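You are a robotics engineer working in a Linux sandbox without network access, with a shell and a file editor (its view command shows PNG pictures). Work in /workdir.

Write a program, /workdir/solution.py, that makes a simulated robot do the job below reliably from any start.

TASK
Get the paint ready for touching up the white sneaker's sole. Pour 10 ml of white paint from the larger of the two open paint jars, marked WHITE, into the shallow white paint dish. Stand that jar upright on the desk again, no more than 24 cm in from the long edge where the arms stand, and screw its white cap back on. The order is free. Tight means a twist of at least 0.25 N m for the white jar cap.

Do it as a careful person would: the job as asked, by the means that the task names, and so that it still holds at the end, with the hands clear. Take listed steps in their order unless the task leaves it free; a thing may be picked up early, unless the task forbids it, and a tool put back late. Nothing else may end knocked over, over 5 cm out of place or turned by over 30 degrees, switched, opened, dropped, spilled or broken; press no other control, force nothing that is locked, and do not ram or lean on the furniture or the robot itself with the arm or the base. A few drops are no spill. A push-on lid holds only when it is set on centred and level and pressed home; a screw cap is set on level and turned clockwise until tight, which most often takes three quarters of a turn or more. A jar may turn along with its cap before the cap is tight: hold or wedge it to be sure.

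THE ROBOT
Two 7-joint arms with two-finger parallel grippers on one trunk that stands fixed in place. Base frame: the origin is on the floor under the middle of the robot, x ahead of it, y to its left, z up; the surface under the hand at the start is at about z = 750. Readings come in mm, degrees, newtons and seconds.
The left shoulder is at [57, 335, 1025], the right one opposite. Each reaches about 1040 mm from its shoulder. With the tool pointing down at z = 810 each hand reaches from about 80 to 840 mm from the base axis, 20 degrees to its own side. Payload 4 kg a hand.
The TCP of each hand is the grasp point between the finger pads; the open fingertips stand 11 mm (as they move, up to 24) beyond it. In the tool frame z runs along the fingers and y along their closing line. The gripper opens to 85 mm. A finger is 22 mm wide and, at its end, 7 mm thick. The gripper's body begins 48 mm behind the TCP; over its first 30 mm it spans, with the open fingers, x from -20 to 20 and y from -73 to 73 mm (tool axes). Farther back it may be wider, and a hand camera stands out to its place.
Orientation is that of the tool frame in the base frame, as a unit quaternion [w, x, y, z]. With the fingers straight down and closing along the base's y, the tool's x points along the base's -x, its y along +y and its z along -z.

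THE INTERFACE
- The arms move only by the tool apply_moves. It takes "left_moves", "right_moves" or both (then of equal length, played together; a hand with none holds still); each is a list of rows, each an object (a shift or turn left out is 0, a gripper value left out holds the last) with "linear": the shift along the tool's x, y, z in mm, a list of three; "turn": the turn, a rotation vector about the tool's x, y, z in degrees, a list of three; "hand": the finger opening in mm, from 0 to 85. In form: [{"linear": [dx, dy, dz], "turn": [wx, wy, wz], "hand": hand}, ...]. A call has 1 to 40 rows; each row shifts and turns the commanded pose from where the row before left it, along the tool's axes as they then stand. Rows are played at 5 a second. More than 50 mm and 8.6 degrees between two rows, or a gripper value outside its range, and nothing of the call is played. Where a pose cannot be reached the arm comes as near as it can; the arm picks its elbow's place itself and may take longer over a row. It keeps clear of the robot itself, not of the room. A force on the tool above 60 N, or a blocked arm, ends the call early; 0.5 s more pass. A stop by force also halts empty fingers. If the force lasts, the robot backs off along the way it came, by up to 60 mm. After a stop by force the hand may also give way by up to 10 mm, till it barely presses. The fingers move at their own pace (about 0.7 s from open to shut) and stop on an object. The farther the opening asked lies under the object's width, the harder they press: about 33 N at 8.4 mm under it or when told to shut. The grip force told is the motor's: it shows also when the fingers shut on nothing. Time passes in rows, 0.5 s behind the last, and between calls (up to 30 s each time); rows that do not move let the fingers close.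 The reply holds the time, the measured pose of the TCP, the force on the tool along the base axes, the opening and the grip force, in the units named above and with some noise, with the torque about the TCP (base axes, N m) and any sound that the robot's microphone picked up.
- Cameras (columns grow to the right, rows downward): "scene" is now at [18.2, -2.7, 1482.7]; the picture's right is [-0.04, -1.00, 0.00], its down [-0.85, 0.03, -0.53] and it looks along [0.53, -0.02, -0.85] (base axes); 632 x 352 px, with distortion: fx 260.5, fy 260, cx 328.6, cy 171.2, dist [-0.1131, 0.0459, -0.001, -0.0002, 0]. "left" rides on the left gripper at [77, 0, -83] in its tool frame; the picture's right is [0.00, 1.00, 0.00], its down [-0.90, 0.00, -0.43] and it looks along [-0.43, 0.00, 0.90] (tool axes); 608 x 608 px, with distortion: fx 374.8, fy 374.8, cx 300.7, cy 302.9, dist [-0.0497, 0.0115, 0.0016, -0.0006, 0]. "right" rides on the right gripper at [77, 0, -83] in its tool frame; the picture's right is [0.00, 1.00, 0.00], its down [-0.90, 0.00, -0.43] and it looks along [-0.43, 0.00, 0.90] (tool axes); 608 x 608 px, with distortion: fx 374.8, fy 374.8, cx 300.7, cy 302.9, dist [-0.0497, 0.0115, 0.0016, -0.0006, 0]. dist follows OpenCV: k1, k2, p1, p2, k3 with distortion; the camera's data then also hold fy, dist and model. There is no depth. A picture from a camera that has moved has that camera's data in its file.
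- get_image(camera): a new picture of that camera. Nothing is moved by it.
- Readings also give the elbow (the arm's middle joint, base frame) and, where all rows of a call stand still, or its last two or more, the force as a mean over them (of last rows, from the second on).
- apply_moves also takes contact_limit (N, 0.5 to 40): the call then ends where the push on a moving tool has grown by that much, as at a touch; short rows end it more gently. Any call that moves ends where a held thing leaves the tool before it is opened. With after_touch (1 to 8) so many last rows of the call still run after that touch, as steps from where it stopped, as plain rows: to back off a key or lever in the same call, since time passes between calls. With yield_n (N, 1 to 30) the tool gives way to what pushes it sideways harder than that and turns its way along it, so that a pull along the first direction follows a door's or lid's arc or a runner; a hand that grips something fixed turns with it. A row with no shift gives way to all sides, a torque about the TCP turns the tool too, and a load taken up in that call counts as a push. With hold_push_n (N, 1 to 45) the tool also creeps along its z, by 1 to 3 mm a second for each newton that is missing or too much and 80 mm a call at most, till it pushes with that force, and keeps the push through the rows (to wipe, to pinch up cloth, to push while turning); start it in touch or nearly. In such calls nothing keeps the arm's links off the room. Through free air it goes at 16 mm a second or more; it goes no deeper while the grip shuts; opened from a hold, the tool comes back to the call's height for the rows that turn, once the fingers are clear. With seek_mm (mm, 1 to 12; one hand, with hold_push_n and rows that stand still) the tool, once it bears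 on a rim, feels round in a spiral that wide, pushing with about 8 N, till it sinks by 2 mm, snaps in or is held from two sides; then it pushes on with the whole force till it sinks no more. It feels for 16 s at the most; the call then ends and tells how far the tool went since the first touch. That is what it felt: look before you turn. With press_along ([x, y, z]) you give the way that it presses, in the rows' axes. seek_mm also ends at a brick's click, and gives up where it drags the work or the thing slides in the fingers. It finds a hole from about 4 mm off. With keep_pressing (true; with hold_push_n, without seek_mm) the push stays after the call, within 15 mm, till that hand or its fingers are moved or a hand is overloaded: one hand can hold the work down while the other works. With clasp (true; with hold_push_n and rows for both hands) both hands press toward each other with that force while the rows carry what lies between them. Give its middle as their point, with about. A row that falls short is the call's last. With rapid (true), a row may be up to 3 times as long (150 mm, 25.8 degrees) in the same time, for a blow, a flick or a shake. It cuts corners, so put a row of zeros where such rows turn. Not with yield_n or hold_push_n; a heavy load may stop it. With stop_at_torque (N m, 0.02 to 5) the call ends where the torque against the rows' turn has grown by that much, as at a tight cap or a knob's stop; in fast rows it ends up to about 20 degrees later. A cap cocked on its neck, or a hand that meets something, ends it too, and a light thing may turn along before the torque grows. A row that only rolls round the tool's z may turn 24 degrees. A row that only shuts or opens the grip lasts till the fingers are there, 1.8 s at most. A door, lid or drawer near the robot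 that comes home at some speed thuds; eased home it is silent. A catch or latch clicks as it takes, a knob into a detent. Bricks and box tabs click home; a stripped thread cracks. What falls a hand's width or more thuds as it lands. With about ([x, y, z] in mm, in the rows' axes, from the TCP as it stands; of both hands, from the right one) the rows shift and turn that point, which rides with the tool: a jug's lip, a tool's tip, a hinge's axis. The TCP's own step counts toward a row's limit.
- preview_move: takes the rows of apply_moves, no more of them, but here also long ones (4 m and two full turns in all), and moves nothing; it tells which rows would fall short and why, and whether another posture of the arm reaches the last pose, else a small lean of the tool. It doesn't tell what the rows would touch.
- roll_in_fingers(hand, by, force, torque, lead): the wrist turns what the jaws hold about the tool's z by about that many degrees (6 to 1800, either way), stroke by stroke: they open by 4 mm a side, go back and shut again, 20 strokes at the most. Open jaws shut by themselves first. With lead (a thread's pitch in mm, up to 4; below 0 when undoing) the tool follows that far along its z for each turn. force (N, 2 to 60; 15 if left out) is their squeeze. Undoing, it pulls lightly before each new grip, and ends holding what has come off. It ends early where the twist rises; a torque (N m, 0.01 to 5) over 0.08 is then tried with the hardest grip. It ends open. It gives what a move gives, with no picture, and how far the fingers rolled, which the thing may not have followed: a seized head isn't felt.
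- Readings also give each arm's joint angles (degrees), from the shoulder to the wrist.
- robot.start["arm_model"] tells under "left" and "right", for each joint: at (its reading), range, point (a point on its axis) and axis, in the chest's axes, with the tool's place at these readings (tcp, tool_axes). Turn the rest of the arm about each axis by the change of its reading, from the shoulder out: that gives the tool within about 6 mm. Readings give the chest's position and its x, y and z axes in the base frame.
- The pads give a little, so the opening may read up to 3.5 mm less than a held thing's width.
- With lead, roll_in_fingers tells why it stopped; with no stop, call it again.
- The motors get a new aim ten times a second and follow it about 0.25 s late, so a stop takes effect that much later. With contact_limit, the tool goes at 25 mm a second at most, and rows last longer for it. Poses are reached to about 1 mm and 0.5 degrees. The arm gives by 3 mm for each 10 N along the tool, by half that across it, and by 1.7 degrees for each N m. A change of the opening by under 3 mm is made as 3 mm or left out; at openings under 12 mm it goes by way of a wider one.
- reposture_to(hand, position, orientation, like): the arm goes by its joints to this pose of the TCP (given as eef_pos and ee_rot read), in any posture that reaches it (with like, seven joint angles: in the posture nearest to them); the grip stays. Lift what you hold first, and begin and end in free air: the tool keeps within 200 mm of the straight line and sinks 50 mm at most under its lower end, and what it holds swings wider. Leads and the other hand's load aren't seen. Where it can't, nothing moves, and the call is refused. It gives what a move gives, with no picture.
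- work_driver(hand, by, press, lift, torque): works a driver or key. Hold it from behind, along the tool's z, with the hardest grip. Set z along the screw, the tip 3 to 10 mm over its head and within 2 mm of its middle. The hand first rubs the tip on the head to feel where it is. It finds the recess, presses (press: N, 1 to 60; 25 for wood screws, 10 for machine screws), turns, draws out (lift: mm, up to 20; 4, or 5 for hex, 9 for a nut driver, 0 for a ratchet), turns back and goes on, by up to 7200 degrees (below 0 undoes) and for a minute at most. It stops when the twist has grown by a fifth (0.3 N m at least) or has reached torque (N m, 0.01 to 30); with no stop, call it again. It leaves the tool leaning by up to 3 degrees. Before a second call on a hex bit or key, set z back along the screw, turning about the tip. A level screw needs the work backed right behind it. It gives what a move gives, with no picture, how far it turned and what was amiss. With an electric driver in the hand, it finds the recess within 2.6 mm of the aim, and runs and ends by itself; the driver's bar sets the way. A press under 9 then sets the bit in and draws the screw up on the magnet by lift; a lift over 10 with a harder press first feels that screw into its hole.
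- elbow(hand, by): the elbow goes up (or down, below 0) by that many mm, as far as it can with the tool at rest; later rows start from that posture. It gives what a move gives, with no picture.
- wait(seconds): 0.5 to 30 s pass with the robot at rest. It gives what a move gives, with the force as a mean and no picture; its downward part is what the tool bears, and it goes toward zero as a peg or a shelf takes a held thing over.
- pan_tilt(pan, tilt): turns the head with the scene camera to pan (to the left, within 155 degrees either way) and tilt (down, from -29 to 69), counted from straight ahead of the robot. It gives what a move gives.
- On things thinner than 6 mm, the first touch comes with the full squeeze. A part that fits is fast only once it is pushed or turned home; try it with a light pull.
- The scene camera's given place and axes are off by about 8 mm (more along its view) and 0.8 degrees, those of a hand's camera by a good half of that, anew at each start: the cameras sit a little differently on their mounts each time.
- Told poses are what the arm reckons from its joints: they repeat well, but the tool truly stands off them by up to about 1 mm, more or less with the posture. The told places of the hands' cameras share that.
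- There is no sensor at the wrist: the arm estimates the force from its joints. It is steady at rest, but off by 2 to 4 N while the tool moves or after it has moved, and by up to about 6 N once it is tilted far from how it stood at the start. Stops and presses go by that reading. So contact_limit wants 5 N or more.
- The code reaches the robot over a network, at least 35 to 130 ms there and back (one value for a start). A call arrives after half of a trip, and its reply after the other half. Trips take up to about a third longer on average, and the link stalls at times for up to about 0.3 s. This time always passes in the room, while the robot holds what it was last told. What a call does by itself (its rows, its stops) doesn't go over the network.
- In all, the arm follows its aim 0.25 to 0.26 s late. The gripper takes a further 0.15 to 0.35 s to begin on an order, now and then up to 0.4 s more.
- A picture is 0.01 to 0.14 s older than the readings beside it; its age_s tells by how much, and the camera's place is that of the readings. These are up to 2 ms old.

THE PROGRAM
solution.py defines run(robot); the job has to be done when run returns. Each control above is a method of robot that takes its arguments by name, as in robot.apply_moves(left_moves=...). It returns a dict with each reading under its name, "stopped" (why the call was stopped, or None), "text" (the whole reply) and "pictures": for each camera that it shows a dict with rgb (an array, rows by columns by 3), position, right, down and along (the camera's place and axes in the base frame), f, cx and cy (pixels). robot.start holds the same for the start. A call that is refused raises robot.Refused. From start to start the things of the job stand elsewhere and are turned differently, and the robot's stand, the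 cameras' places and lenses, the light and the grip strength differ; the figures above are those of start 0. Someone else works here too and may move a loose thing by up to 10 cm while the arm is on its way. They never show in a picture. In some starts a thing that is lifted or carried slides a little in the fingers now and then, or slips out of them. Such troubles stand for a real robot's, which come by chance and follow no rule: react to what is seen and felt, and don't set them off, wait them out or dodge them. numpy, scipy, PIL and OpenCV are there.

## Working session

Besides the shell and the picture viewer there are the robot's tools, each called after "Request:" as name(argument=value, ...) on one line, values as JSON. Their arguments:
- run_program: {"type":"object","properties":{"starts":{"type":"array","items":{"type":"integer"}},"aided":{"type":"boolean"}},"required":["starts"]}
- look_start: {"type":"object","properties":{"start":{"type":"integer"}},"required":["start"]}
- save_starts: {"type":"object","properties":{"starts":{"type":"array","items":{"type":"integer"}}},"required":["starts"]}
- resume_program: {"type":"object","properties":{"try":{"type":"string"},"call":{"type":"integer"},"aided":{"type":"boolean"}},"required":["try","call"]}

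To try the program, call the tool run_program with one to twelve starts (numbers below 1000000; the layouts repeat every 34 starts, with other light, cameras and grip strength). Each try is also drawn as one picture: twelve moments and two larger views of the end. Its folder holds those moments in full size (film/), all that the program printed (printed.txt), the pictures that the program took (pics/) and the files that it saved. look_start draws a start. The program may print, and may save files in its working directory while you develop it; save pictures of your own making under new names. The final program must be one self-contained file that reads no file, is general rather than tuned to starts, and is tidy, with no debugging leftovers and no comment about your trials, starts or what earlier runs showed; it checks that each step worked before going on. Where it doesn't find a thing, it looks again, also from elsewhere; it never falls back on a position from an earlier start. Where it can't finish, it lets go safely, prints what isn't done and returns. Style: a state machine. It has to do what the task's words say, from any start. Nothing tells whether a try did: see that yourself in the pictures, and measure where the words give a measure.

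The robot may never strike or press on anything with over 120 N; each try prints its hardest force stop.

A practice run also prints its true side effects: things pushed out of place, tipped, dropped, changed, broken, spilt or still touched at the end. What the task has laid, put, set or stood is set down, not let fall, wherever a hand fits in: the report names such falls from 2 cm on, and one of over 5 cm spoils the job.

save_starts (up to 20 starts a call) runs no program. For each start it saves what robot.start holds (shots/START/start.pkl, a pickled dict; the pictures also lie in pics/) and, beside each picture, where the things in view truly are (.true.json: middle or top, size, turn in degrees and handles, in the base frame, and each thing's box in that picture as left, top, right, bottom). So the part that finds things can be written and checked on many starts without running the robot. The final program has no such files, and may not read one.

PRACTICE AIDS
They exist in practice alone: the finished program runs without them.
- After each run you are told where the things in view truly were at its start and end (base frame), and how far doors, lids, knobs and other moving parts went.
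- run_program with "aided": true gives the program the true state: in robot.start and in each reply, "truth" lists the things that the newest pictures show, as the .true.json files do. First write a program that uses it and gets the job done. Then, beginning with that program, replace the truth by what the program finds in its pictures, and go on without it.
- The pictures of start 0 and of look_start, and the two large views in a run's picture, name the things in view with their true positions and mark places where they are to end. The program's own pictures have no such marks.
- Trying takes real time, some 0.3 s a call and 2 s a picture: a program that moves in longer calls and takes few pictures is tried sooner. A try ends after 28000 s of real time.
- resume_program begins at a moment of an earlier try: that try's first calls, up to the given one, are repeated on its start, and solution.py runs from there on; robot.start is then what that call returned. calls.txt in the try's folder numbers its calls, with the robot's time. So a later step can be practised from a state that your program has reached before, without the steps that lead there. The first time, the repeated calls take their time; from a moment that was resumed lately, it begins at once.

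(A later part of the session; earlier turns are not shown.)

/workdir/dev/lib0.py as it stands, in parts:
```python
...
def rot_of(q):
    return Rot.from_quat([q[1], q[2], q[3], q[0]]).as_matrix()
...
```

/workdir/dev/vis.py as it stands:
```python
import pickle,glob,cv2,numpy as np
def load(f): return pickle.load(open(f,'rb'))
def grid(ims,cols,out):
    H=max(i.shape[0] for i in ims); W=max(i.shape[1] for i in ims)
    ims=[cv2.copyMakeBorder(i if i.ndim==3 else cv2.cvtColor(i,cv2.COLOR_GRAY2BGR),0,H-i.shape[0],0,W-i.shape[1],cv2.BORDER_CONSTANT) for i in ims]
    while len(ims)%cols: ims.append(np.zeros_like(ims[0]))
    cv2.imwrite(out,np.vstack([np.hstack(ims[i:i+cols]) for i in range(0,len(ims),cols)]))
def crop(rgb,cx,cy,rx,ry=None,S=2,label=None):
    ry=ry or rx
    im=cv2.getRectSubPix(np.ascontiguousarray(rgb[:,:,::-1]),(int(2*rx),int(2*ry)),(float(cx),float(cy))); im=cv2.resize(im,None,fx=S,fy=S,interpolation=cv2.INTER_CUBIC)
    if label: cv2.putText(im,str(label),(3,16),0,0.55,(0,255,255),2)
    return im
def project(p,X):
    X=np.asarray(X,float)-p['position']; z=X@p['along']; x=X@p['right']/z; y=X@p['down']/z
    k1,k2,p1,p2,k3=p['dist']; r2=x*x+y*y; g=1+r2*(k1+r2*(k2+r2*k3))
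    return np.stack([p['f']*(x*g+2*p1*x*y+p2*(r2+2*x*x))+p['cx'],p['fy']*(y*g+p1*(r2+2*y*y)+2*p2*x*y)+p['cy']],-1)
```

```bash
cd /workdir/runs; for s in 8 32; do echo == $s; sed -n '/above/,/capped/p' 010_start$s/printed.txt | sed -e 's/; the commanded.*//' -e "s/\[('paint jar.*('jar cap'/cap/" -e 's/ time: .*//' -e 's/ J \[[^]]*\]//' | cut -c1-200 | grep -v '^left_\|^right_\|^time\|n1 \|^pic' ; done; echo; grep '^pic' 010_start33/printed.txt | sed -n '13,22p;52,56p' | cut -c1-150;  grep ' l n' 010_start33/printed.txt | cut -c1-170; grep ' l n' 010_start32/printed.txt | cut -c1-170
```

```text
== 8
210.7 apply r n11 [359.2 -39.5 816.7] -25.1 89.9 w 43.7 29.8 F [0.8, 1.0, 1.5] T [-0.25, 0.13, -0.06] stopped in row 7 (right hand): the force on the tool changed by as much as was asked
215.1 apply r n3 [358.5 -41.8 810.2] -24.6 89.8 w 43.7 29.9 F [-0.3, 0.3, 2.9] T [-0.14, -0.07, 0.05] stopped in row 3 (right hand): it sank and bears again, or is held from two sides
216.4 apply r n9 [358.7 -42.3 810.3] -43.1 90.0 w 43.7 29.5 F [0.7, 1.0, 2.3] T [-0.25, 0.08, -0.03] stopped in row 4 (right hand): the torque grew by the amount asked
TOTAL 18.474448527088526 [1.2, 2.5, -4.4] [-0.86, -0.26, -0.2]
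217.7 apply r n3 [358.6 -42.4 810.3] -45.0 90.0 w 43.7 29.7 F [0.2, -0.3, 1.1] T [-0.04, 0.04, 0.04] 
   L [1.2, 1.9, -5.1] [-0.9, -0.29, -0.27]
218.8 apply r n3 [358.6 -42.4 810.3] -46.9 90.0 w 43.7 29.2 F [-0.2, 0.8, 0.3] T [-0.2, -0.04, 0.08] 
   L [1.5, 1.9, -5.3] [-0.87, -0.31, -0.32]
219.9 apply r n3 [358.5 -42.4 810.3] -49.0 90.0 w 43.7 29.4 F [0.5, 1.3, 0.5] T [-0.29, 0.07, 0.03] 
   L [1.2, 1.9, -5.5] [-0.88, -0.31, -0.27]
221.1 apply r n3 [358.6 -42.5 810.3] -51.0 90.0 w 43.7 29.5 F [0.5, 1.1, 0.2] T [-0.26, 0.08, 0.02] 
   L [1.2, 1.9, -5.4] [-0.88, -0.34, -0.27]
222.2 apply r n3 [358.8 -42.3 810.2] -53.1 90.1 w 43.7 29.5 F [0.4, -1.2, 1.7] T [0.03, 0.18, 0.0] 
   L [2.0, 2.4, -5.2] [-0.89, -0.31, -0.24]
223.4 apply r n3 [358.6 -42.4 810.2] -54.9 90.1 w 43.7 29.8 F [-0.2, 0.8, 1.7] T [-0.27, 0.1, 0.03] 
   L [1.7, 2.3, -5.3] [-0.89, -0.3, -0.29]
224.5 apply r n3 [358.8 -42.2 810.2] -57.1 90.1 w 43.7 29.7 F [-0.6, 0.1, 2.1] T [-0.24, 0.05, 0.06] 
   L [2.1, 2.5, -5.3] [-0.91, -0.32, -0.27]
225.7 apply r n3 [358.6 -42.4 810.2] -59.1 90.2 w 43.7 29.3 F [-0.6, -0.1, 1.2] T [-0.15, 0.07, 0.05] 
   L [1.8, 2.3, -5.4] [-0.9, -0.32, -0.27]
226.8 apply r n3 [358.5 -42.4 810.2] -61.2 90.3 w 43.7 29.4 F [-0.1, 0.7, 1.5] T [-0.23, 0.08, 0.05] 
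   L [1.5, 2.1, -5.4] [-0.91, -0.33, -0.27]
227.9 apply r n3 [358.8 -42.3 810.2] -63.1 90.2 w 43.7 29.7 F [-0.8, -0.1, 0.5] T [-0.18, 0.07, 0.04] 
   L [2.5, 2.6, -5.5] [-0.94, -0.33, -0.26]
229.1 apply r n3 [358.5 -42.4 810.2] -65.1 90.3 w 43.7 29.5 F [0.4, 0.5, 0.6] T [-0.24, 0.17, 0.0] 
   L [2.1, 2.3, -5.4] [-0.93, -0.33, -0.29]
230.2 apply r n3 [358.7 -42.2 810.1] -67.0 90.3 w 43.7 29.3 F [-1.0, -0.4, 0.8] T [-0.21, 0.11, 0.03] 
   L [2.6, 3.1, -5.2] [-0.95, -0.37, -0.24]
   L [1.3, 2.3, -5.2] [-0.89, -0.37, -0.21]
232.5 apply r n2 [358.6 -42.5 890. ] -67.2 90.2 w 64.5 0.0 F [1.1, 0.9, 1.2] T [-0.29, 0.15, -0.21] 
== 32
190.1 apply r n11 [356.7 -39.8 816.6] -25.2 90.1 w 43.5 39.7 F [0.3, 1.3, -0.4] T [-0.41, 0.14, -0.04] stopped in row 7 (right hand): the force on the tool changed by as much as was asked
195.0 apply r n3 [355.9 -40.9 810.2] -25.0 89.7 w 43.5 39.6 F [-0.3, 2.0, 0.3] T [-0.58, -0.21, 0.01] stopped in row 3 (right hand): it sank and bears again, or is held from two sides
196.3 apply r n9 [356.2 -41.2 810.4] -41.9 90.1 w 43.5 39.0 F [1.3, 0.9, 1.6] T [-0.29, 0.19, -0.04] stopped in row 4 (right hand): the torque grew by the amount asked
TOTAL 16.987470879755392 [-1.9, -2.2, -4.7] [-0.36, -0.31, 0.26]
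197.6 apply r n3 [356.1 -41.1 810.4] -43.5 90.1 w 43.5 39.4 F [1.7, 1.6, 0.0] T [-0.35, 0.15, 0.05] 
   L [-1.8, -2.2, -5.5] [-0.47, -0.33, 0.12]
198.8 apply r n3 [356.2 -41.1 810.4] -45.8 90.1 w 43.5 39.4 F [1.3, 1.7, -0.5] T [-0.27, 0.14, 0.02] 
   L [-1.6, -1.7, -5.5] [-0.5, -0.33, 0.04]
199.9 apply r n3 [356.2 -41.  810.4] -47.6 90.2 w 43.5 39.2 F [0.5, 1.5, -1.3] T [-0.28, 0.08, 0.04] 
   L [-1.6, -1.7, -5.7] [-0.52, -0.36, 0.06]
201.1 apply r n3 [356.1 -41.1 810.4] -49.5 90.2 w 43.5 39.2 F [1.0, 1.2, -1.5] T [-0.18, 0.2, 0.13] 
   L [-1.6, -1.7, -5.5] [-0.54, -0.33, 0.02]
202.3 apply r n3 [356.1 -41.1 810.4] -51.7 90.2 w 43.5 39.5 F [0.7, 1.5, -1.3] T [-0.24, 0.07, 0.11] 
   L [-1.3, -2.1, -5.5] [-0.51, -0.32, 0.0]
203.5 apply r n3 [356.2 -41.1 810.4] -53.6 90.2 w 43.5 39.3 F [1.1, 1.0, -1.7] T [-0.18, 0.14, 0.08] 
   L [-1.5, -2.1, -5.5] [-0.5, -0.32, 0.02]
204.7 apply r n3 [356.1 -41.  810.4] -55.5 90.3 w 43.5 39.4 F [1.1, 0.9, -1.2] T [-0.2, 0.15, 0.15] 
   L [-1.5, -2.0, -5.6] [-0.51, -0.32, -0.03]
205.8 apply r n3 [356.2 -41.  810.4] -57.6 90.3 w 43.5 39.0 F [1.0, 1.1, -0.7] T [-0.25, 0.09, 0.2] 
   L [-1.4, -2.0, -5.6] [-0.52, -0.32, -0.07]
207.0 apply r n3 [356.2 -41.1 810.3] -59.6 90.3 w 43.5 39.5 F [0.6, 1.2, -1.1] T [-0.3, 0.15, 0.2] 
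   L [-1.0, -2.1, -5.6] [-0.52, -0.32, -0.06]
208.2 apply r n3 [356.3 -41.  810.3] -61.4 90.6 w 43.5 39.7 F [0.5, 0.9, -1.3] T [-0.24, 0.21, 0.2] 
   L [-1.1, -1.9, -5.7] [-0.53, -0.32, -0.05]
209.3 apply r n3 [356.2 -41.  810.3] -63.3 90.5 w 43.5 39.6 F [0.7, 1.0, -1.1] T [-0.31, 0.19, 0.21] 
   L [-1.3, -1.8, -5.7] [-0.55, -0.33, -0.06]
210.5 apply r n3 [356.2 -40.9 810.5] -65.6 90.4 w 43.5 40.0 F [1.1, 0.9, -1.0] T [-0.14, 0.29, 0.09] 
   L [-0.7, -2.0, -4.6] [-0.53, -0.26, -0.11]
   L [-0.8, -2.9, -4.5] [-0.39, -0.25, 0.04]
212.7 apply r n2 [356.  -41.  890.4] -65.6 90.4 w 64.5 0.0 F [-0.3, 1.4, -2.1] T [-0.35, 0.01, 0.0] 

pic 13 putdish [('paint jar', [279.0, -71.0, 771.0], 0), ('paint dish', [640.0, -686.0, 782.0], 0)]
pic 14 tare [('paint jar', [279.0, -71.0, 771.0], 0), ('paint dish', [640.0, -686.0, 782.0], 0)]
pic 15 prejar [('paint jar', [279.0, -71.0, 771.0], 0), ('paint dish', [640.0, -686.0, 782.0], 0), ('jar cap', [380.0, 180.0, 756.0], 0)]
pic 16 gripjar [('paint jar', [279.0, -72.0, 771.0], 0), ('paint dish', [640.0, -686.0, 782.0], 0), ('jar cap', [380.0, 180.0, 756.0], 0)]
pic 17 heldjar [('paint jar', [278.0, -71.0, 784.0], 0), ('paint dish', [640.0, -686.0, 782.0], 0), ('jar cap', [380.0, 180.0, 756.0], 0)]
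pic 18 pour00 [('paint jar', [634.0, -703.0, 816.0], 2), ('paint dish', [669.0, -683.0, 785.0], 8)]
pic 19 pour20 [('paint jar', [634.0, -708.0, 821.0], 18), ('paint dish', [668.0, -687.0, 785.0], 7)]
pic 20 pour28 [('paint jar', [633.0, -709.0, 821.0], 26), ('paint dish', [668.0, -687.0, 786.0], 12)]
pic 21 pour28 [('paint jar', [633.0, -708.0, 820.0], 26), ('paint dish', [668.0, -687.0, 786.0], 13)]
pic 22 pour28 [('paint jar', [633.0, -708.0, 820.0], 26), ('paint dish', [668.0, -687.0, 786.0], 13)]
pic 52 heldjar [('paint jar', [409.0, -39.0, 772.0], 0), ('paint dish', [685.0, -676.0, 782.0], 0), ('jar cap', [380.0, 180.0, 756.0], 0)]
pic 53 putjar [('paint jar', [411.0, -40.0, 771.0], 0), ('paint dish', [685.0, -676.0, 782.0], 0), ('jar cap', [380.0, 180.0, 756.0], 0)]
pic 54 precap [('paint jar', [411.0, -40.0, 771.0], 0), ('paint dish', [685.0, -676.0, 782.0], 0), ('jar cap', [380.0, 180.0, 756.0], 0)]
pic 55 gripcap [('paint jar', [411.0, -40.0, 771.0], 0), ('paint dish', [685.0, -676.0, 782.0], 0), ('jar cap', [380.0, 180.0, 756.0], 0)]
pic 56 heldcap [('paint jar', [411.0, -40.0, 771.0], 0), ('paint dish', [685.0, -676.0, 782.0], 0), ('jar cap', [380.0, 180.0, 826.0], 1)]
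4.5 repos l n0 [ 330.1  480.3 1020.4] -90.2 89.8 w 85.2 0.1 F [-0.2, -0.3, 0.9] T [0.01, -0.12, 0.1] J [-59, 4, -31, 108, 2, 68, 117] 
183.7 apply l n14 [397.3  41.6 784.3] -80.1 15.0 w 70.4 0.0 F [2.1, -0.9, -0.4] T [0.09, 0.22, -0.28] J [-50, 106, -63, 128, -15, -7, 134] 
185.6 apply l n6 [407.9 -23.3 775.2] -79.9 17.6 w 70.4 0.1 F [-0.1, 7.2, 13.8] T [1.71, 0.46, -0.07] J [-37, 109, -68, 126, -14, -18, 130] 
186.4 apply l n1 [407.7 -24.5 776.1] -80.3 16.9 w 70.4 0.1 F [0.5, 13.0, 30.9] T [3.56, 0.94, -0.48] J [-37, 109, -68, 125, -14, -17, 130] 
187.7 apply l n1 [407.6 -28.1 775.4] -80.3 19.5 w 70.4 0.1 F [1.0, -1.6, -0.1] T [0.22, 0.17, -0.14] J [-35, 106, -68, 126, -15, -19, 128] stopped in row 1 (left hand): t
5.3 repos l n0 [ 329.9  480.  1020.4] -89.8 90.0 w 85.3 0.0 F [-1.9, -1.3, 0.4] T [0.13, -0.3, -0.07] J [-64, 4, -36, 108, 2, 68, 117] 
179.8 apply l n14 [345.1  42.5 783.3] -79.9 14.8 w 70.5 0.1 F [-0.5, -2.8, 0.5] T [0.28, -0.09, 0.08] J [-53, 111, -59, 136, -10, -15, 134] 
181.8 apply l n6 [357.9 -22.5 775.3] -80.3 17.5 w 70.5 0.0 F [-1.1, 6.7, 14.3] T [1.75, 0.21, 0.0] J [-39, 114, -66, 133, -12, -26, 133] 
182.6 apply l n1 [357.6 -24.  775.8] -80.3 17.0 w 70.5 0.0 F [0.5, 10.5, 30.1] T [3.41, 0.92, -0.39] J [-39, 115, -66, 133, -12, -26, 132] 
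183.4 apply l n1 [357.6 -24.2 775.9] -80.3 17.0 w 70.5 0.0 F [4.0, 24.2, 43.4] T [4.93, 0.89, -1.02] J [-39, 115, -66, 133, -11, -26, 132] 
185.2 apply l n1 [355.7 -27.9 775.9] -81.0 17.0 w 41.3 40.1 F [4.5, 17.5, 41.3] T [4.44, 1.11, -0.84] J [-38, 114, -66, 133, -11, -26, 132] 
214.2 apply l n1 [355.7 -27.3 775.7] -81.4 17.4 w 69.9 0.0 F [-0.7, -2.9, -4.4] T [-0.39, -0.26, 0.02] J [-38, 113, -66, 133, -11, -25, 131] 
215.6 apply l n4 [346.   43.1 784.8] -79.8 15.0 w 69.9 0.1 F [0.8, -2.4, -0.5] T [0.2, -0.02, -0.1] J [-53, 110, -59, 136, -8, -15, 132] 
220.3 apply l n14 [ 330.5  479.6 1018.7] -90.3 89.8 w 69.7 0.1 F [1.4, -2.6, -0.9] T [0.24, 0.02, -0.03] J [-70, 4, -43, 108, 3, 68, 116] 
```

```bash
cd /workdir/dev; cat > a8.py <<'E'
from vis import *; from lib0 import *
g=lambda s,t:sorted(glob.glob(f'../runs/010_start{s}/p*{t}.pkl'))
fs=[g(32,'left_seek')[0],g(0,'left_stroke')[0],g(0,'left_capped')[0],g(32,'heldjar')[0],g(32,'pour46')[-1],g(32,'pour64')[-1],g(8,'heldcap')[0],g(8,'right_capped')[0],g(33,'pour00')[0]]
grid([cv2.resize(load(f)['pic']['rgb'][:,:,::-1],(500,500),interpolation=cv2.INTER_AREA) for f in fs],3,'../v/m.png')
for s in (33,0,8,32):
  last=None
  for f in sorted(glob.glob(f'../runs/010_start{s}/p*.pkl')):
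    d=load(f); L=d['last']
    if L['right_grasp_force']<10 or 'left' in f: continue
    nm='white paint dish' if L['right_gripper_width']>60 else 'white paint jar' if L['right_gripper_width']<42.4 else 'white jar cap'
    t=[t for t in d['truth'] if t['name']==nm][0]; o=rot_of(L['right_ee_rot']).T@(np.array(t['centre'])-L['right_eef_pos'])
    if last is None or np.linalg.norm(o-last)>1.6: print(s,f.split('/')[-1],L['time'],nm,np.round(o,1),t['tilt']); last=o
E
python3 a8.py
```

```text
33 p010_right_gripdish.pkl 50.6 white paint dish [ 1.6 -0.1  8.3] 0
33 p012_right_overscale.pkl 58.8 white paint dish [17.1 -0.3 16.9] 1
33 p016_right_gripjar.pkl 79.4 white paint jar [1.3 0.4 6.1] 0
33 p018_right_pour00.pkl 88.2 white paint jar [ 2.5 -0.  17.8] 2
33 p052_right_heldjar.pkl 161.9 white paint jar [ 4.4  0.7 18.5] 0
33 p055_right_gripcap.pkl 175.9 white jar cap [-0.3 -0.2 19.2] 0
0 p010_right_gripdish.pkl 34.3 white paint dish [-0.   0.4  9.1] 0
0 p016_right_gripjar.pkl 66.5 white paint jar [ 2.1 -0.5  6.5] 0
0 p055_right_gripcap.pkl 163.1 white jar cap [-0.1 -0.3 18.5] 0
0 p069_right_helddish.pkl 239.3 white paint dish [0.6 0.4 9.1] 0
8 p012_right_gripdish.pkl 55.9 white paint dish [2.9 0.2 7.6] 0
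8 p018_right_gripjar.pkl 89.2 white paint jar [1.5 0.5 6.1] 1
8 p022_right_pour28.pkl 106.1 white paint jar [ 1.8 -1.   5.3] 28
8 p057_right_gripcap.pkl 192.5 white jar cap [-0.3 -1.2 18.7] 0
8 p071_right_helddish.pkl 250.8 white paint dish [1.8 0.9 7.3] 0
32 p010_right_gripdish.pkl 39.0 white paint dish [ 1.2 -0.2  9. ] 0
32 p012_right_overscale.pkl 47.2 white paint dish [ 0.1 -1.2  8.3] 0
32 p016_right_gripjar.pkl 69.7 white paint jar [1.9 1.  6.6] 1
32 p019_right_pour20.pkl 84.0 white paint jar [ 1.1 -0.3  6. ] 20
32 p052_right_heldjar.pkl 156.1 white paint jar [2.4 0.6 6.5] 1
32 p055_right_gripcap.pkl 171.9 white jar cap [ 0.3 -0.2 18.8] 0
32 p069_right_helddish.pkl 231.1 white paint dish [2.1 0.1 8.2] 0
```

View /workdir/v/m.png

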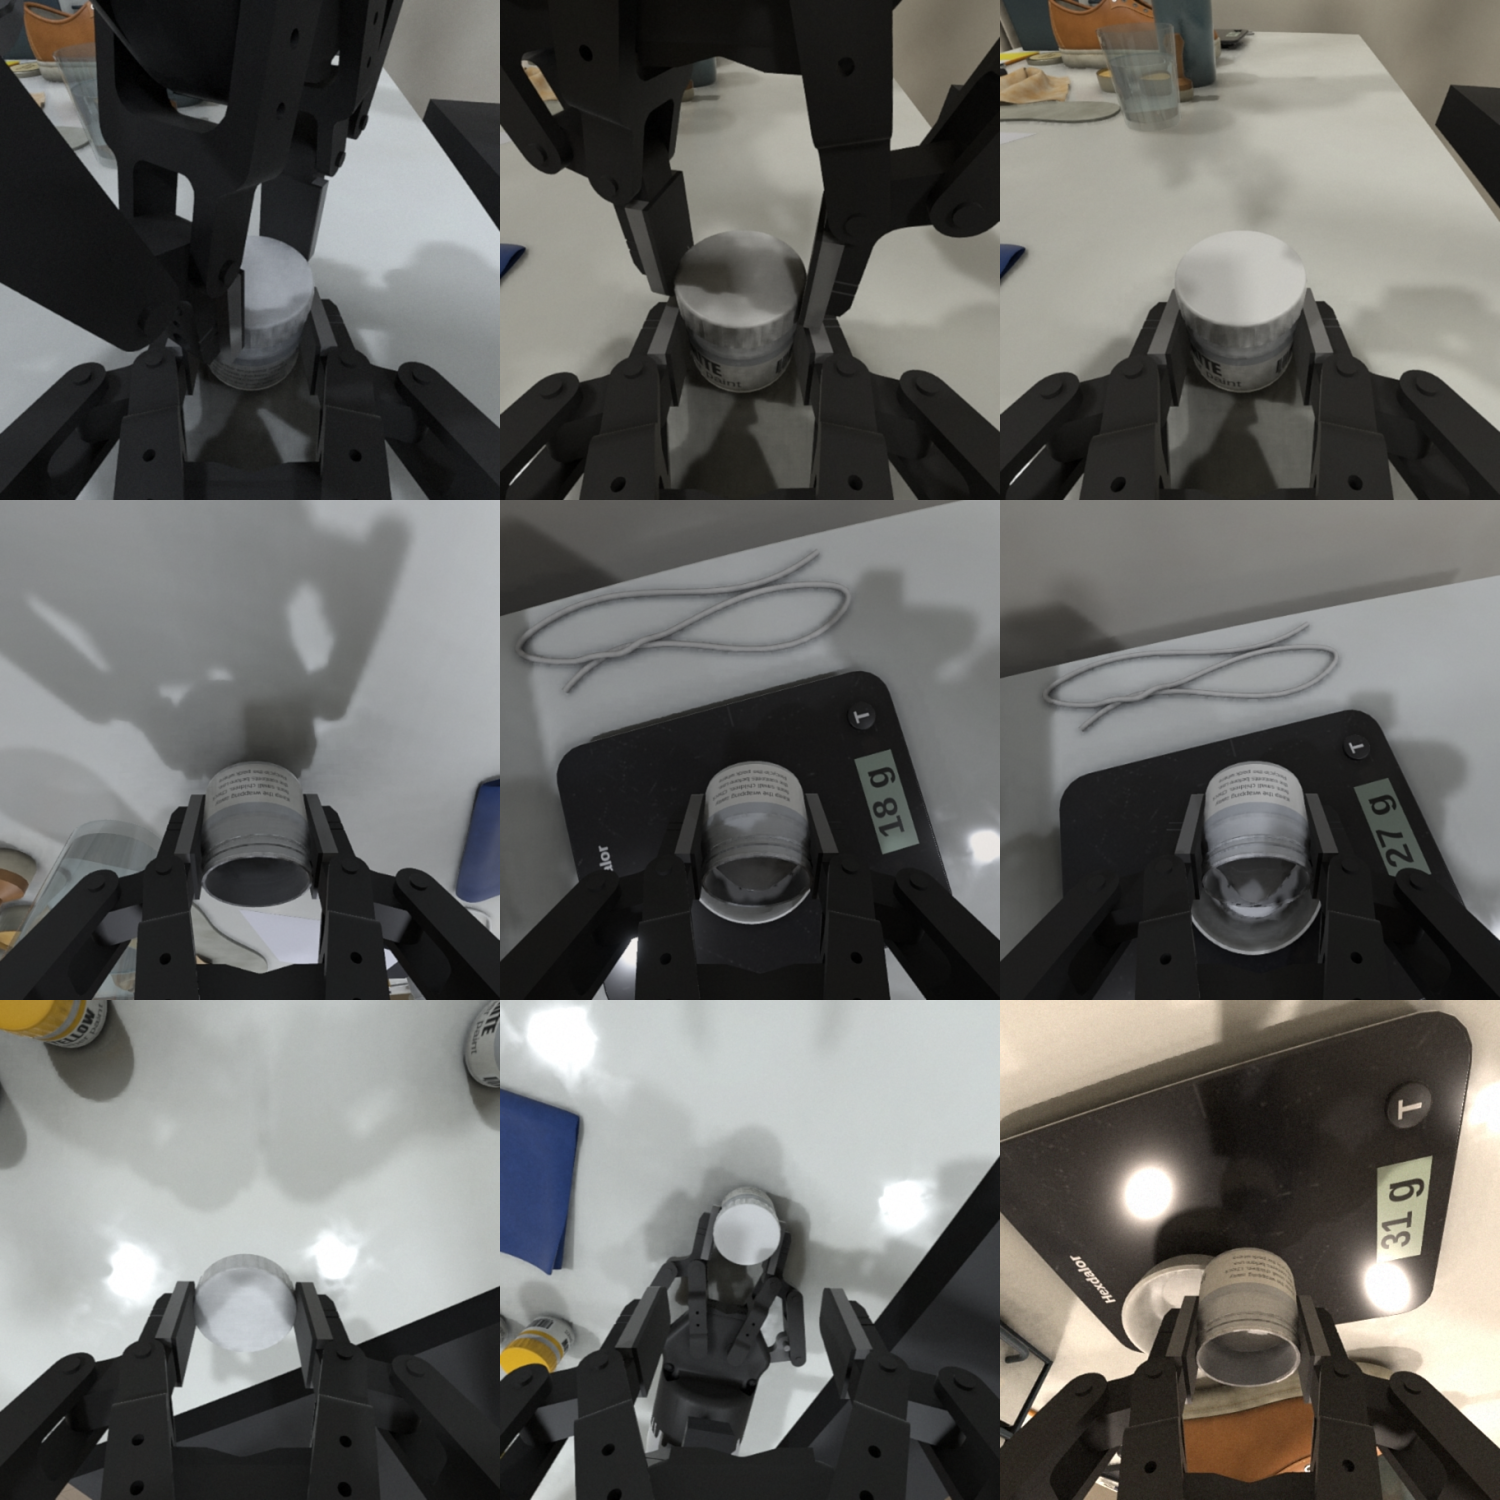

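```bash
cd /workdir && ls && ls src dev && cat src/10_head.py src/20_motion.py
```

```text
dev
mont.py
pics
runs
shots
solution.py
src
start0
tab.py
v
dev:
a1.py
a2.py
a3.py
a4.py
a5.py
a6.py
a7.py
a8.py
e1.py
e2.py
e3.py
e4.py
e5.py
k1.py
k2.py
k3.py
kin.py
lib0.py
see0.py
vis.py

src:
10_head.py
20_motion.py
"""Pour 10 ml of white paint into the dish, stand the jar on the desk and cap it.

The dish is put on the kitchen scale and the paint is measured by weight, read
from the scale's display. The right hand does the looking, carrying, pouring
and screwing; the left hand holds the jar while the cap is turned.

Lengths are in mm, angles in degrees, places in the robot's base frame.
"""
import itertools
from typing import NamedTuple

import cv2
import numpy as np
from scipy import ndimage, optimize, sparse
from scipy.sparse.csgraph import dijkstra
from scipy.spatial.transform import Rotation

UP = np.array([0.0, 0.0, 1.0])
DESK = 750.0            # height of the desk top
STRIP = 240.0           # depth of the bare strip along the desk's near edge
CLUTTER = 180.0         # how tall the things behind the strip may be
TRAVEL = DESK + 200.0   # an empty hand crosses the desk at this height


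class Kind(NamedTuple):
    """A round white thing, and how it is seen and held."""
    name: str
    radius: float
    height: float
    edges: tuple    # (radius, weight) of the brightness steps seen on its top
    score: float    # least match with these edges
    opening: float  # finger opening on the way to it
    tips: float     # height of the shut fingertips over its foot
    pitches: tuple  # tool pitches at which it may be held, the best first


JAR = Kind('jar', 21.0, 42.0, ((17.8, 0.7), (20.2, -0.3)), 0.45, 64.0, 6.0, (105,))
DISH = Kind('dish', 36.0, 29.0, ((33.0, 0.5), (35.6, -0.5)), 0.45, 85.0, 7.0,
            (90, 80, 100, 70, 110))
CAP = Kind('cap', 22.0, 12.0, ((21.5, -1.0),), 0.6, 64.0, 3.0, (90,))


class Trouble(Exception):
    """A step did not work."""


class Dropped(Trouble):
    """What the right hand held has left its fingers."""


# ---------------------------------------------------------------- moving

def toward(heading):
    """Level unit vector(s) of a heading, counted from the base's x."""
    angle = np.radians(heading)
    return np.stack([np.cos(angle), np.sin(angle), 0.0 * angle], -1)


def tool_axes(heading, pitch):
    """Tool frame(s), as columns, with the fingers `pitch` below `heading`."""
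    ahead, angle = toward(heading), np.radians(pitch)
    along = ahead * np.cos(angle) - UP * np.sin(angle)
    front = ahead * np.sin(angle) + UP * np.cos(angle)
    return np.stack([front, np.cross(along, front), along], -1)


def nearest_turn(angle, near):
    """`angle`, give or take full turns, as near as can be to `near`."""
    return near + (angle - near + 180.0) % 360.0 - 180.0


def apart(a, b):
    """Level distance between points."""
    return np.linalg.norm((np.asarray(a) - b)[..., :2], axis=-1)


def tip_reach(opening):
    """How far the fingertips stand beyond the TCP."""
    return np.interp(opening, (0, 41, 52, 62, 70, 85), (24.5, 22.4, 20.7, 18.5, 16.3, 11))


class Pose(NamedTuple):
    """A tool pose whose closing line is level. Headings are not wrapped."""
    at: np.ndarray
    heading: float
    pitch: float

    @property
    def axes(self):
        return tool_axes(self.heading, self.pitch)

    def shifted(self, by):
        return self._replace(at=self.at + by)

    def at_height(self, z):
        return self.shifted((z - self.at[2]) * UP)

    def bringing(self, point, place):
        """This orientation, with the tool-frame `point` at `place`."""
        return self._replace(at=place - self.axes @ point)


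class Rig:
    """The robot and its newest readings."""

    def __init__(self, robot):
        self.robot = robot
        self.readings = robot.start

    def call(self, control, **arguments):
        try:
            self.readings = getattr(self.robot, control)(**arguments)
        except self.robot.Refused as refusal:
            raise Trouble(f'{control} was refused: {refusal}') from refusal
        return self.readings['stopped']


class Arm:
    """One arm, moved through poses."""

    def __init__(self, rig, side):
        self.rig, self.side = rig, side
        model = rig.robot.start['arm_model'][side]
        joints = np.array(model['point'])[[1, 3, 5]]
        self.shoulder = joints[0] + rig.readings['chest position']
        links = np.diff(np.vstack([joints, model['tcp']]), axis=0)
        self.upper, self.fore, self.hand = np.linalg.norm(links, axis=1)
        self.holding = None

    def read(self, name):
        return np.array(self.rig.readings[f'{self.side}_{name}'], float)

    @property
    def axes(self):
        return Rotation.from_quat(np.roll(self.read('ee_rot'), -1)).as_matrix()

    @property
    def pose(self):
        _, closing, along = self.axes.T
        at = self.read('eef_pos')
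        heading = self.unwound(np.degrees(np.arctan2(closing[0], -closing[1])), at)
        return Pose(at, heading, np.degrees(np.arctan2(-along[2], along @ toward(heading))))

    def unwound(self, heading, at):
        """`heading`, counted so that the wrist need not pass its stop to reach it."""
        out = at - self.shoulder
        return nearest_turn(heading, np.degrees(np.arctan2(out[1], out[0])) + 10.0)

    def play(self, rows, **options):
        stopped = self.rig.call('apply_moves', **{f'{self.side}_moves': rows}, **options)
        if self.holding and not self.has(self.holding):
            lost, self.holding = self.holding, None
            raise Dropped(f'the {lost.name} left the fingers')
        return stopped

    def rows(self, poses, step, turn, opening):
        """Rows that lead from the measured pose through `poses`, at an even pace."""
        way = np.array([[*pose.at, pose.heading, pose.pitch] for pose in (self.pose, *poses)])
        legs = np.diff(way, axis=0)
        lengths = np.maximum(np.linalg.norm(legs[:, :3], axis=1) / step,
                             np.linalg.norm(legs[:, 3:], axis=1) / turn)
        marks = np.r_[0.0, np.cumsum(lengths + 1e-6)]
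        at, axes, rows = way[0, :3], self.axes, []
        for mark in np.linspace(0.0, marks[-1], int(np.ceil(marks[-1])) + 1)[1:]:
            *place, heading, pitch = (np.interp(mark, marks, column) for column in way.T)
            aim = tool_axes(heading, pitch)
            row = {'linear': (axes.T @ (place - at)).tolist(),
                   'turn': Rotation.from_matrix(axes.T @ aim).as_rotvec(degrees=True).tolist()}
            if opening is not None:
                row['hand'] = opening
            rows.append(row)
            at, axes = np.array(place), aim
        return rows

    def push(self, *poses, step=45.0, turn=8.0, opening=None, **options):
        """Move through `poses`; tell why the robot stopped early, if it did."""
        rows = self.rows(poses, step, turn, opening)
        for part in np.array_split(rows, -(-len(rows) // 20) if len(rows) > 40 else 1):
            stopped = self.play(list(part), **options)
            if stopped:
                return stopped
        return None

    def move(self, *poses, **pace):
        """Move through `poses` in free air, and check the arrival."""
        stopped = self.push(*poses, **pace)
        goal, now = poses[-1], self.pose
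        miss = np.linalg.norm(goal.at - now.at)
        twist = Rotation.from_matrix(goal.axes.T @ self.axes).magnitude()
        if stopped or miss > 12.0 or np.degrees(twist) > 4.0:
            raise Trouble(f'the {self.side} hand did not arrive ({stopped or "out of reach"})')

    def settle(self, goal, within=0.6):
        """Take out what is left of the error at `goal`."""
        for _ in range(2):
            twist = np.degrees(Rotation.from_matrix(goal.axes.T @ self.axes).magnitude())
            if np.linalg.norm(goal.at - self.pose.at) <= within and twist <= 0.5:
                return
            self.move(goal)

    def travel(self, goal, **pace):
        """Go to `goal` over the top of everything on the desk."""
        here = self.pose
        goal = goal._replace(heading=self.unwound(goal.heading, goal.at))
        if apart(here.at, goal.at) < 25.0 and abs(here.heading - goal.heading) < 10.0:
            self.move(goal, **pace)
        else:
            self.move(here.at_height(max(TRAVEL, here.at[2])),
                      goal.at_height(max(TRAVEL, goal.at[2])), goal, **pace)

    def reposture(self, goal, like):
        turn = Rotation.from_matrix(goal.axes).as_quat()
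        self.rig.call('reposture_to', hand=self.side, position=goal.at.tolist(),
                      orientation=np.roll(turn, 1).tolist(), like=list(like))

    def grip(self, opening):
        self.play([{'hand': opening}])

    def let_go(self, opening):
        self.holding = None
        self.grip(opening)

    def has(self, kind):
        """Whether the fingers squeeze something as wide as `kind`."""
        return (-5.0 < self.read('gripper_width') - 2 * kind.radius < 3.0
                and self.read('grasp_force') > 8.0)


# ---------------------------------------------------------------- planning

class Planner:
    """Chooses grips and low carrying routes that suit the arm and touch nothing."""

    def __init__(self, arm, edge):
        self.arm, self.edge = arm, edge

    @staticmethod
    def hand_spheres(opening):
        """Spheres (x, y, z, radius) in the tool frame that enclose the hand."""
        half = opening / 2
        side = [(half + 3, tip_reach(opening) - 9, 12), (half + 8, -8, 14),
                (half + 20, -32, 16), (57, -66, 17)]
        fingers = [(0, sign * y, z, radius) for y, z, radius in side for sign in (-1, 1)]
        body = [(0, 0, -100, 42), (-10, 0, -145, 55), (0, 0, -200, 48), (85, 0, -100, 24)]
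        return np.array(fingers + body, float)

    def strain(self, at, axes):
        """How near the arm is to its stops and to a stretched wrist."""
        arm = self.arm
        reach = at - arm.hand * axes[..., 2] - arm.shoulder
        span = np.linalg.norm(reach, axis=-1, keepdims=True)
        out = reach / span
        aside = np.cross(out, UP)
        aside /= np.linalg.norm(aside, axis=-1, keepdims=True)
        along = (arm.upper ** 2 - arm.fore ** 2 + span ** 2) / (2 * span)
        bow = np.sqrt(np.maximum(arm.upper ** 2 - along ** 2, 0.0))
        elbow = along * out + bow * (0.99 * np.cross(aside, out) + 0.14 * aside)
        x, y, z = np.einsum('...ij,...i->j...', axes, reach - elbow)
        roll = np.degrees(np.abs(np.arctan2(y, x)))
        bend = np.degrees(np.arctan2(np.hypot(x, y), z))
        return (np.maximum(0.0, 285.0 - span[..., 0]) ** 2 / 40.0
                + np.maximum(0.0, roll - 135.0) ** 2 / 15.0
                + np.maximum(0.0, 25.0 - bend) ** 2 / 10.0)

    def cost(self, at, heading, pitch, spheres, things):
        """Cost of tool pose(s); `things` are (kind, top centre) to keep off."""
        axes = tool_axes(heading, pitch)
        centres = at[..., None, :] + np.einsum('...ij,kj->...ki', axes, spheres[:, :3])
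        radii = spheres[:, 3]
        height = centres[..., 2] - radii - DESK
        # Tall things behind the strip may lean out over it.
        over = centres[..., 0] + radii - (self.edge + STRIP + 8.0 - 0.25 * height)
        cost = np.where(height < CLUTTER, np.maximum(over, 0.0), 0.0).max(-1)
        for kind, top in things:
            gap = np.hypot(np.maximum(apart(centres, top) - kind.radius, 0.0),
                           np.maximum(centres[..., 2] - top[2], 0.0)) - radii
            cost = cost + np.maximum(0.0, 22.0 - gap.min(-1)) ** 2 / 4.0
        return cost + self.strain(at, axes)

    def grip_for(self, kind, top, things, heading, pitches=None):
        """The best pose for holding `kind` at `top`, turned little from `heading`."""
        spheres, choices = self.hand_spheres(kind.opening), []
        for rank, pitch in enumerate(pitches or kind.pitches):
            for turned in range(0, 360, 15):
                pose = grip_pose(kind, top, self.arm.unwound(turned, top), pitch)
                cost = self.cost(*pose, spheres, things)
                choices.append((cost + 3.0 * rank + 0.03 * abs(pose.heading - heading), pose))
        return min(choices, key=lambda choice: choice[0])[1]

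    def route(self, start, goal, kind, things):
        """Poses that carry `kind` level along the strip, at the height of `start`."""
        ends = np.array([[*pose.at[:2], pose.heading] for pose in (start, goal)])
        spacing = np.array([20.0, 25.0, 15.0])
        low = [self.edge + 30.0, ends[:, 1].min() - 100.0, -195.0]
        high = [self.edge + STRIP + 11.0, ends[:, 1].max() + 150.0, 255.0]
        grid = np.stack(np.meshgrid(*map(np.arange, low, high, spacing), indexing='ij'), -1)
        load = [(0.0, 0.0, tip_reach(2 * kind.radius) - kind.radius / 2, kind.radius + 4)]
        spheres = np.vstack([self.hand_spheres(2 * kind.radius), load])
        nodes = grid.reshape(-1, 3)
        at = np.c_[nodes[:, :2], np.full(len(nodes), start.at[2])]
        cost = self.cost(at, nodes[:, 2], start.pitch, spheres, things)
        index = np.arange(len(nodes)).reshape(grid.shape[:3])
        links = []
        for step in itertools.product((-1, 0, 1), repeat=3):
            if step > (0, 0, 0):
                a, b = (index[tuple(slice(max(0, way * s), n + min(0, way * s))
                                    for s, n in zip(step, index.shape))].ravel()
                        for way in (-1, 1))
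                length = np.linalg.norm(step * spacing * (1.0, 1.0, 2.0))
                links.append((length * (1.0 + (cost[a] + cost[b]) / 8.0), a, b))
        weights, a, b = map(np.concatenate, zip(*links))
        first, last = (np.linalg.norm((nodes - end) / spacing, axis=1).argmin() for end in ends)
        graph = sparse.coo_matrix((weights, (a, b)), shape=(len(nodes),) * 2)
        _, before = dijkstra(graph, directed=False, indices=last, return_predecessors=True)
        path = [first]
        while path[-1] != last:
            path.append(before[path[-1]])
        way = np.vstack([ends[:1], nodes[path[1:-1]], ends[1:]])
        way[1:-1] = (way[:-2] + 2 * way[1:-1] + way[2:]) / 4
        return [Pose(np.array([x, y, start.at[2]]), heading, start.pitch)
                for x, y, heading in way]


def grip_pose(kind, top, heading, pitch):
    """The pose in which the fingers shut on `kind`, whose top centre is at `top`."""
    height = kind.tips + tip_reach(2 * kind.radius) * np.sin(np.radians(pitch))
    return Pose(top + (height - kind.height) * UP, heading, pitch)
```

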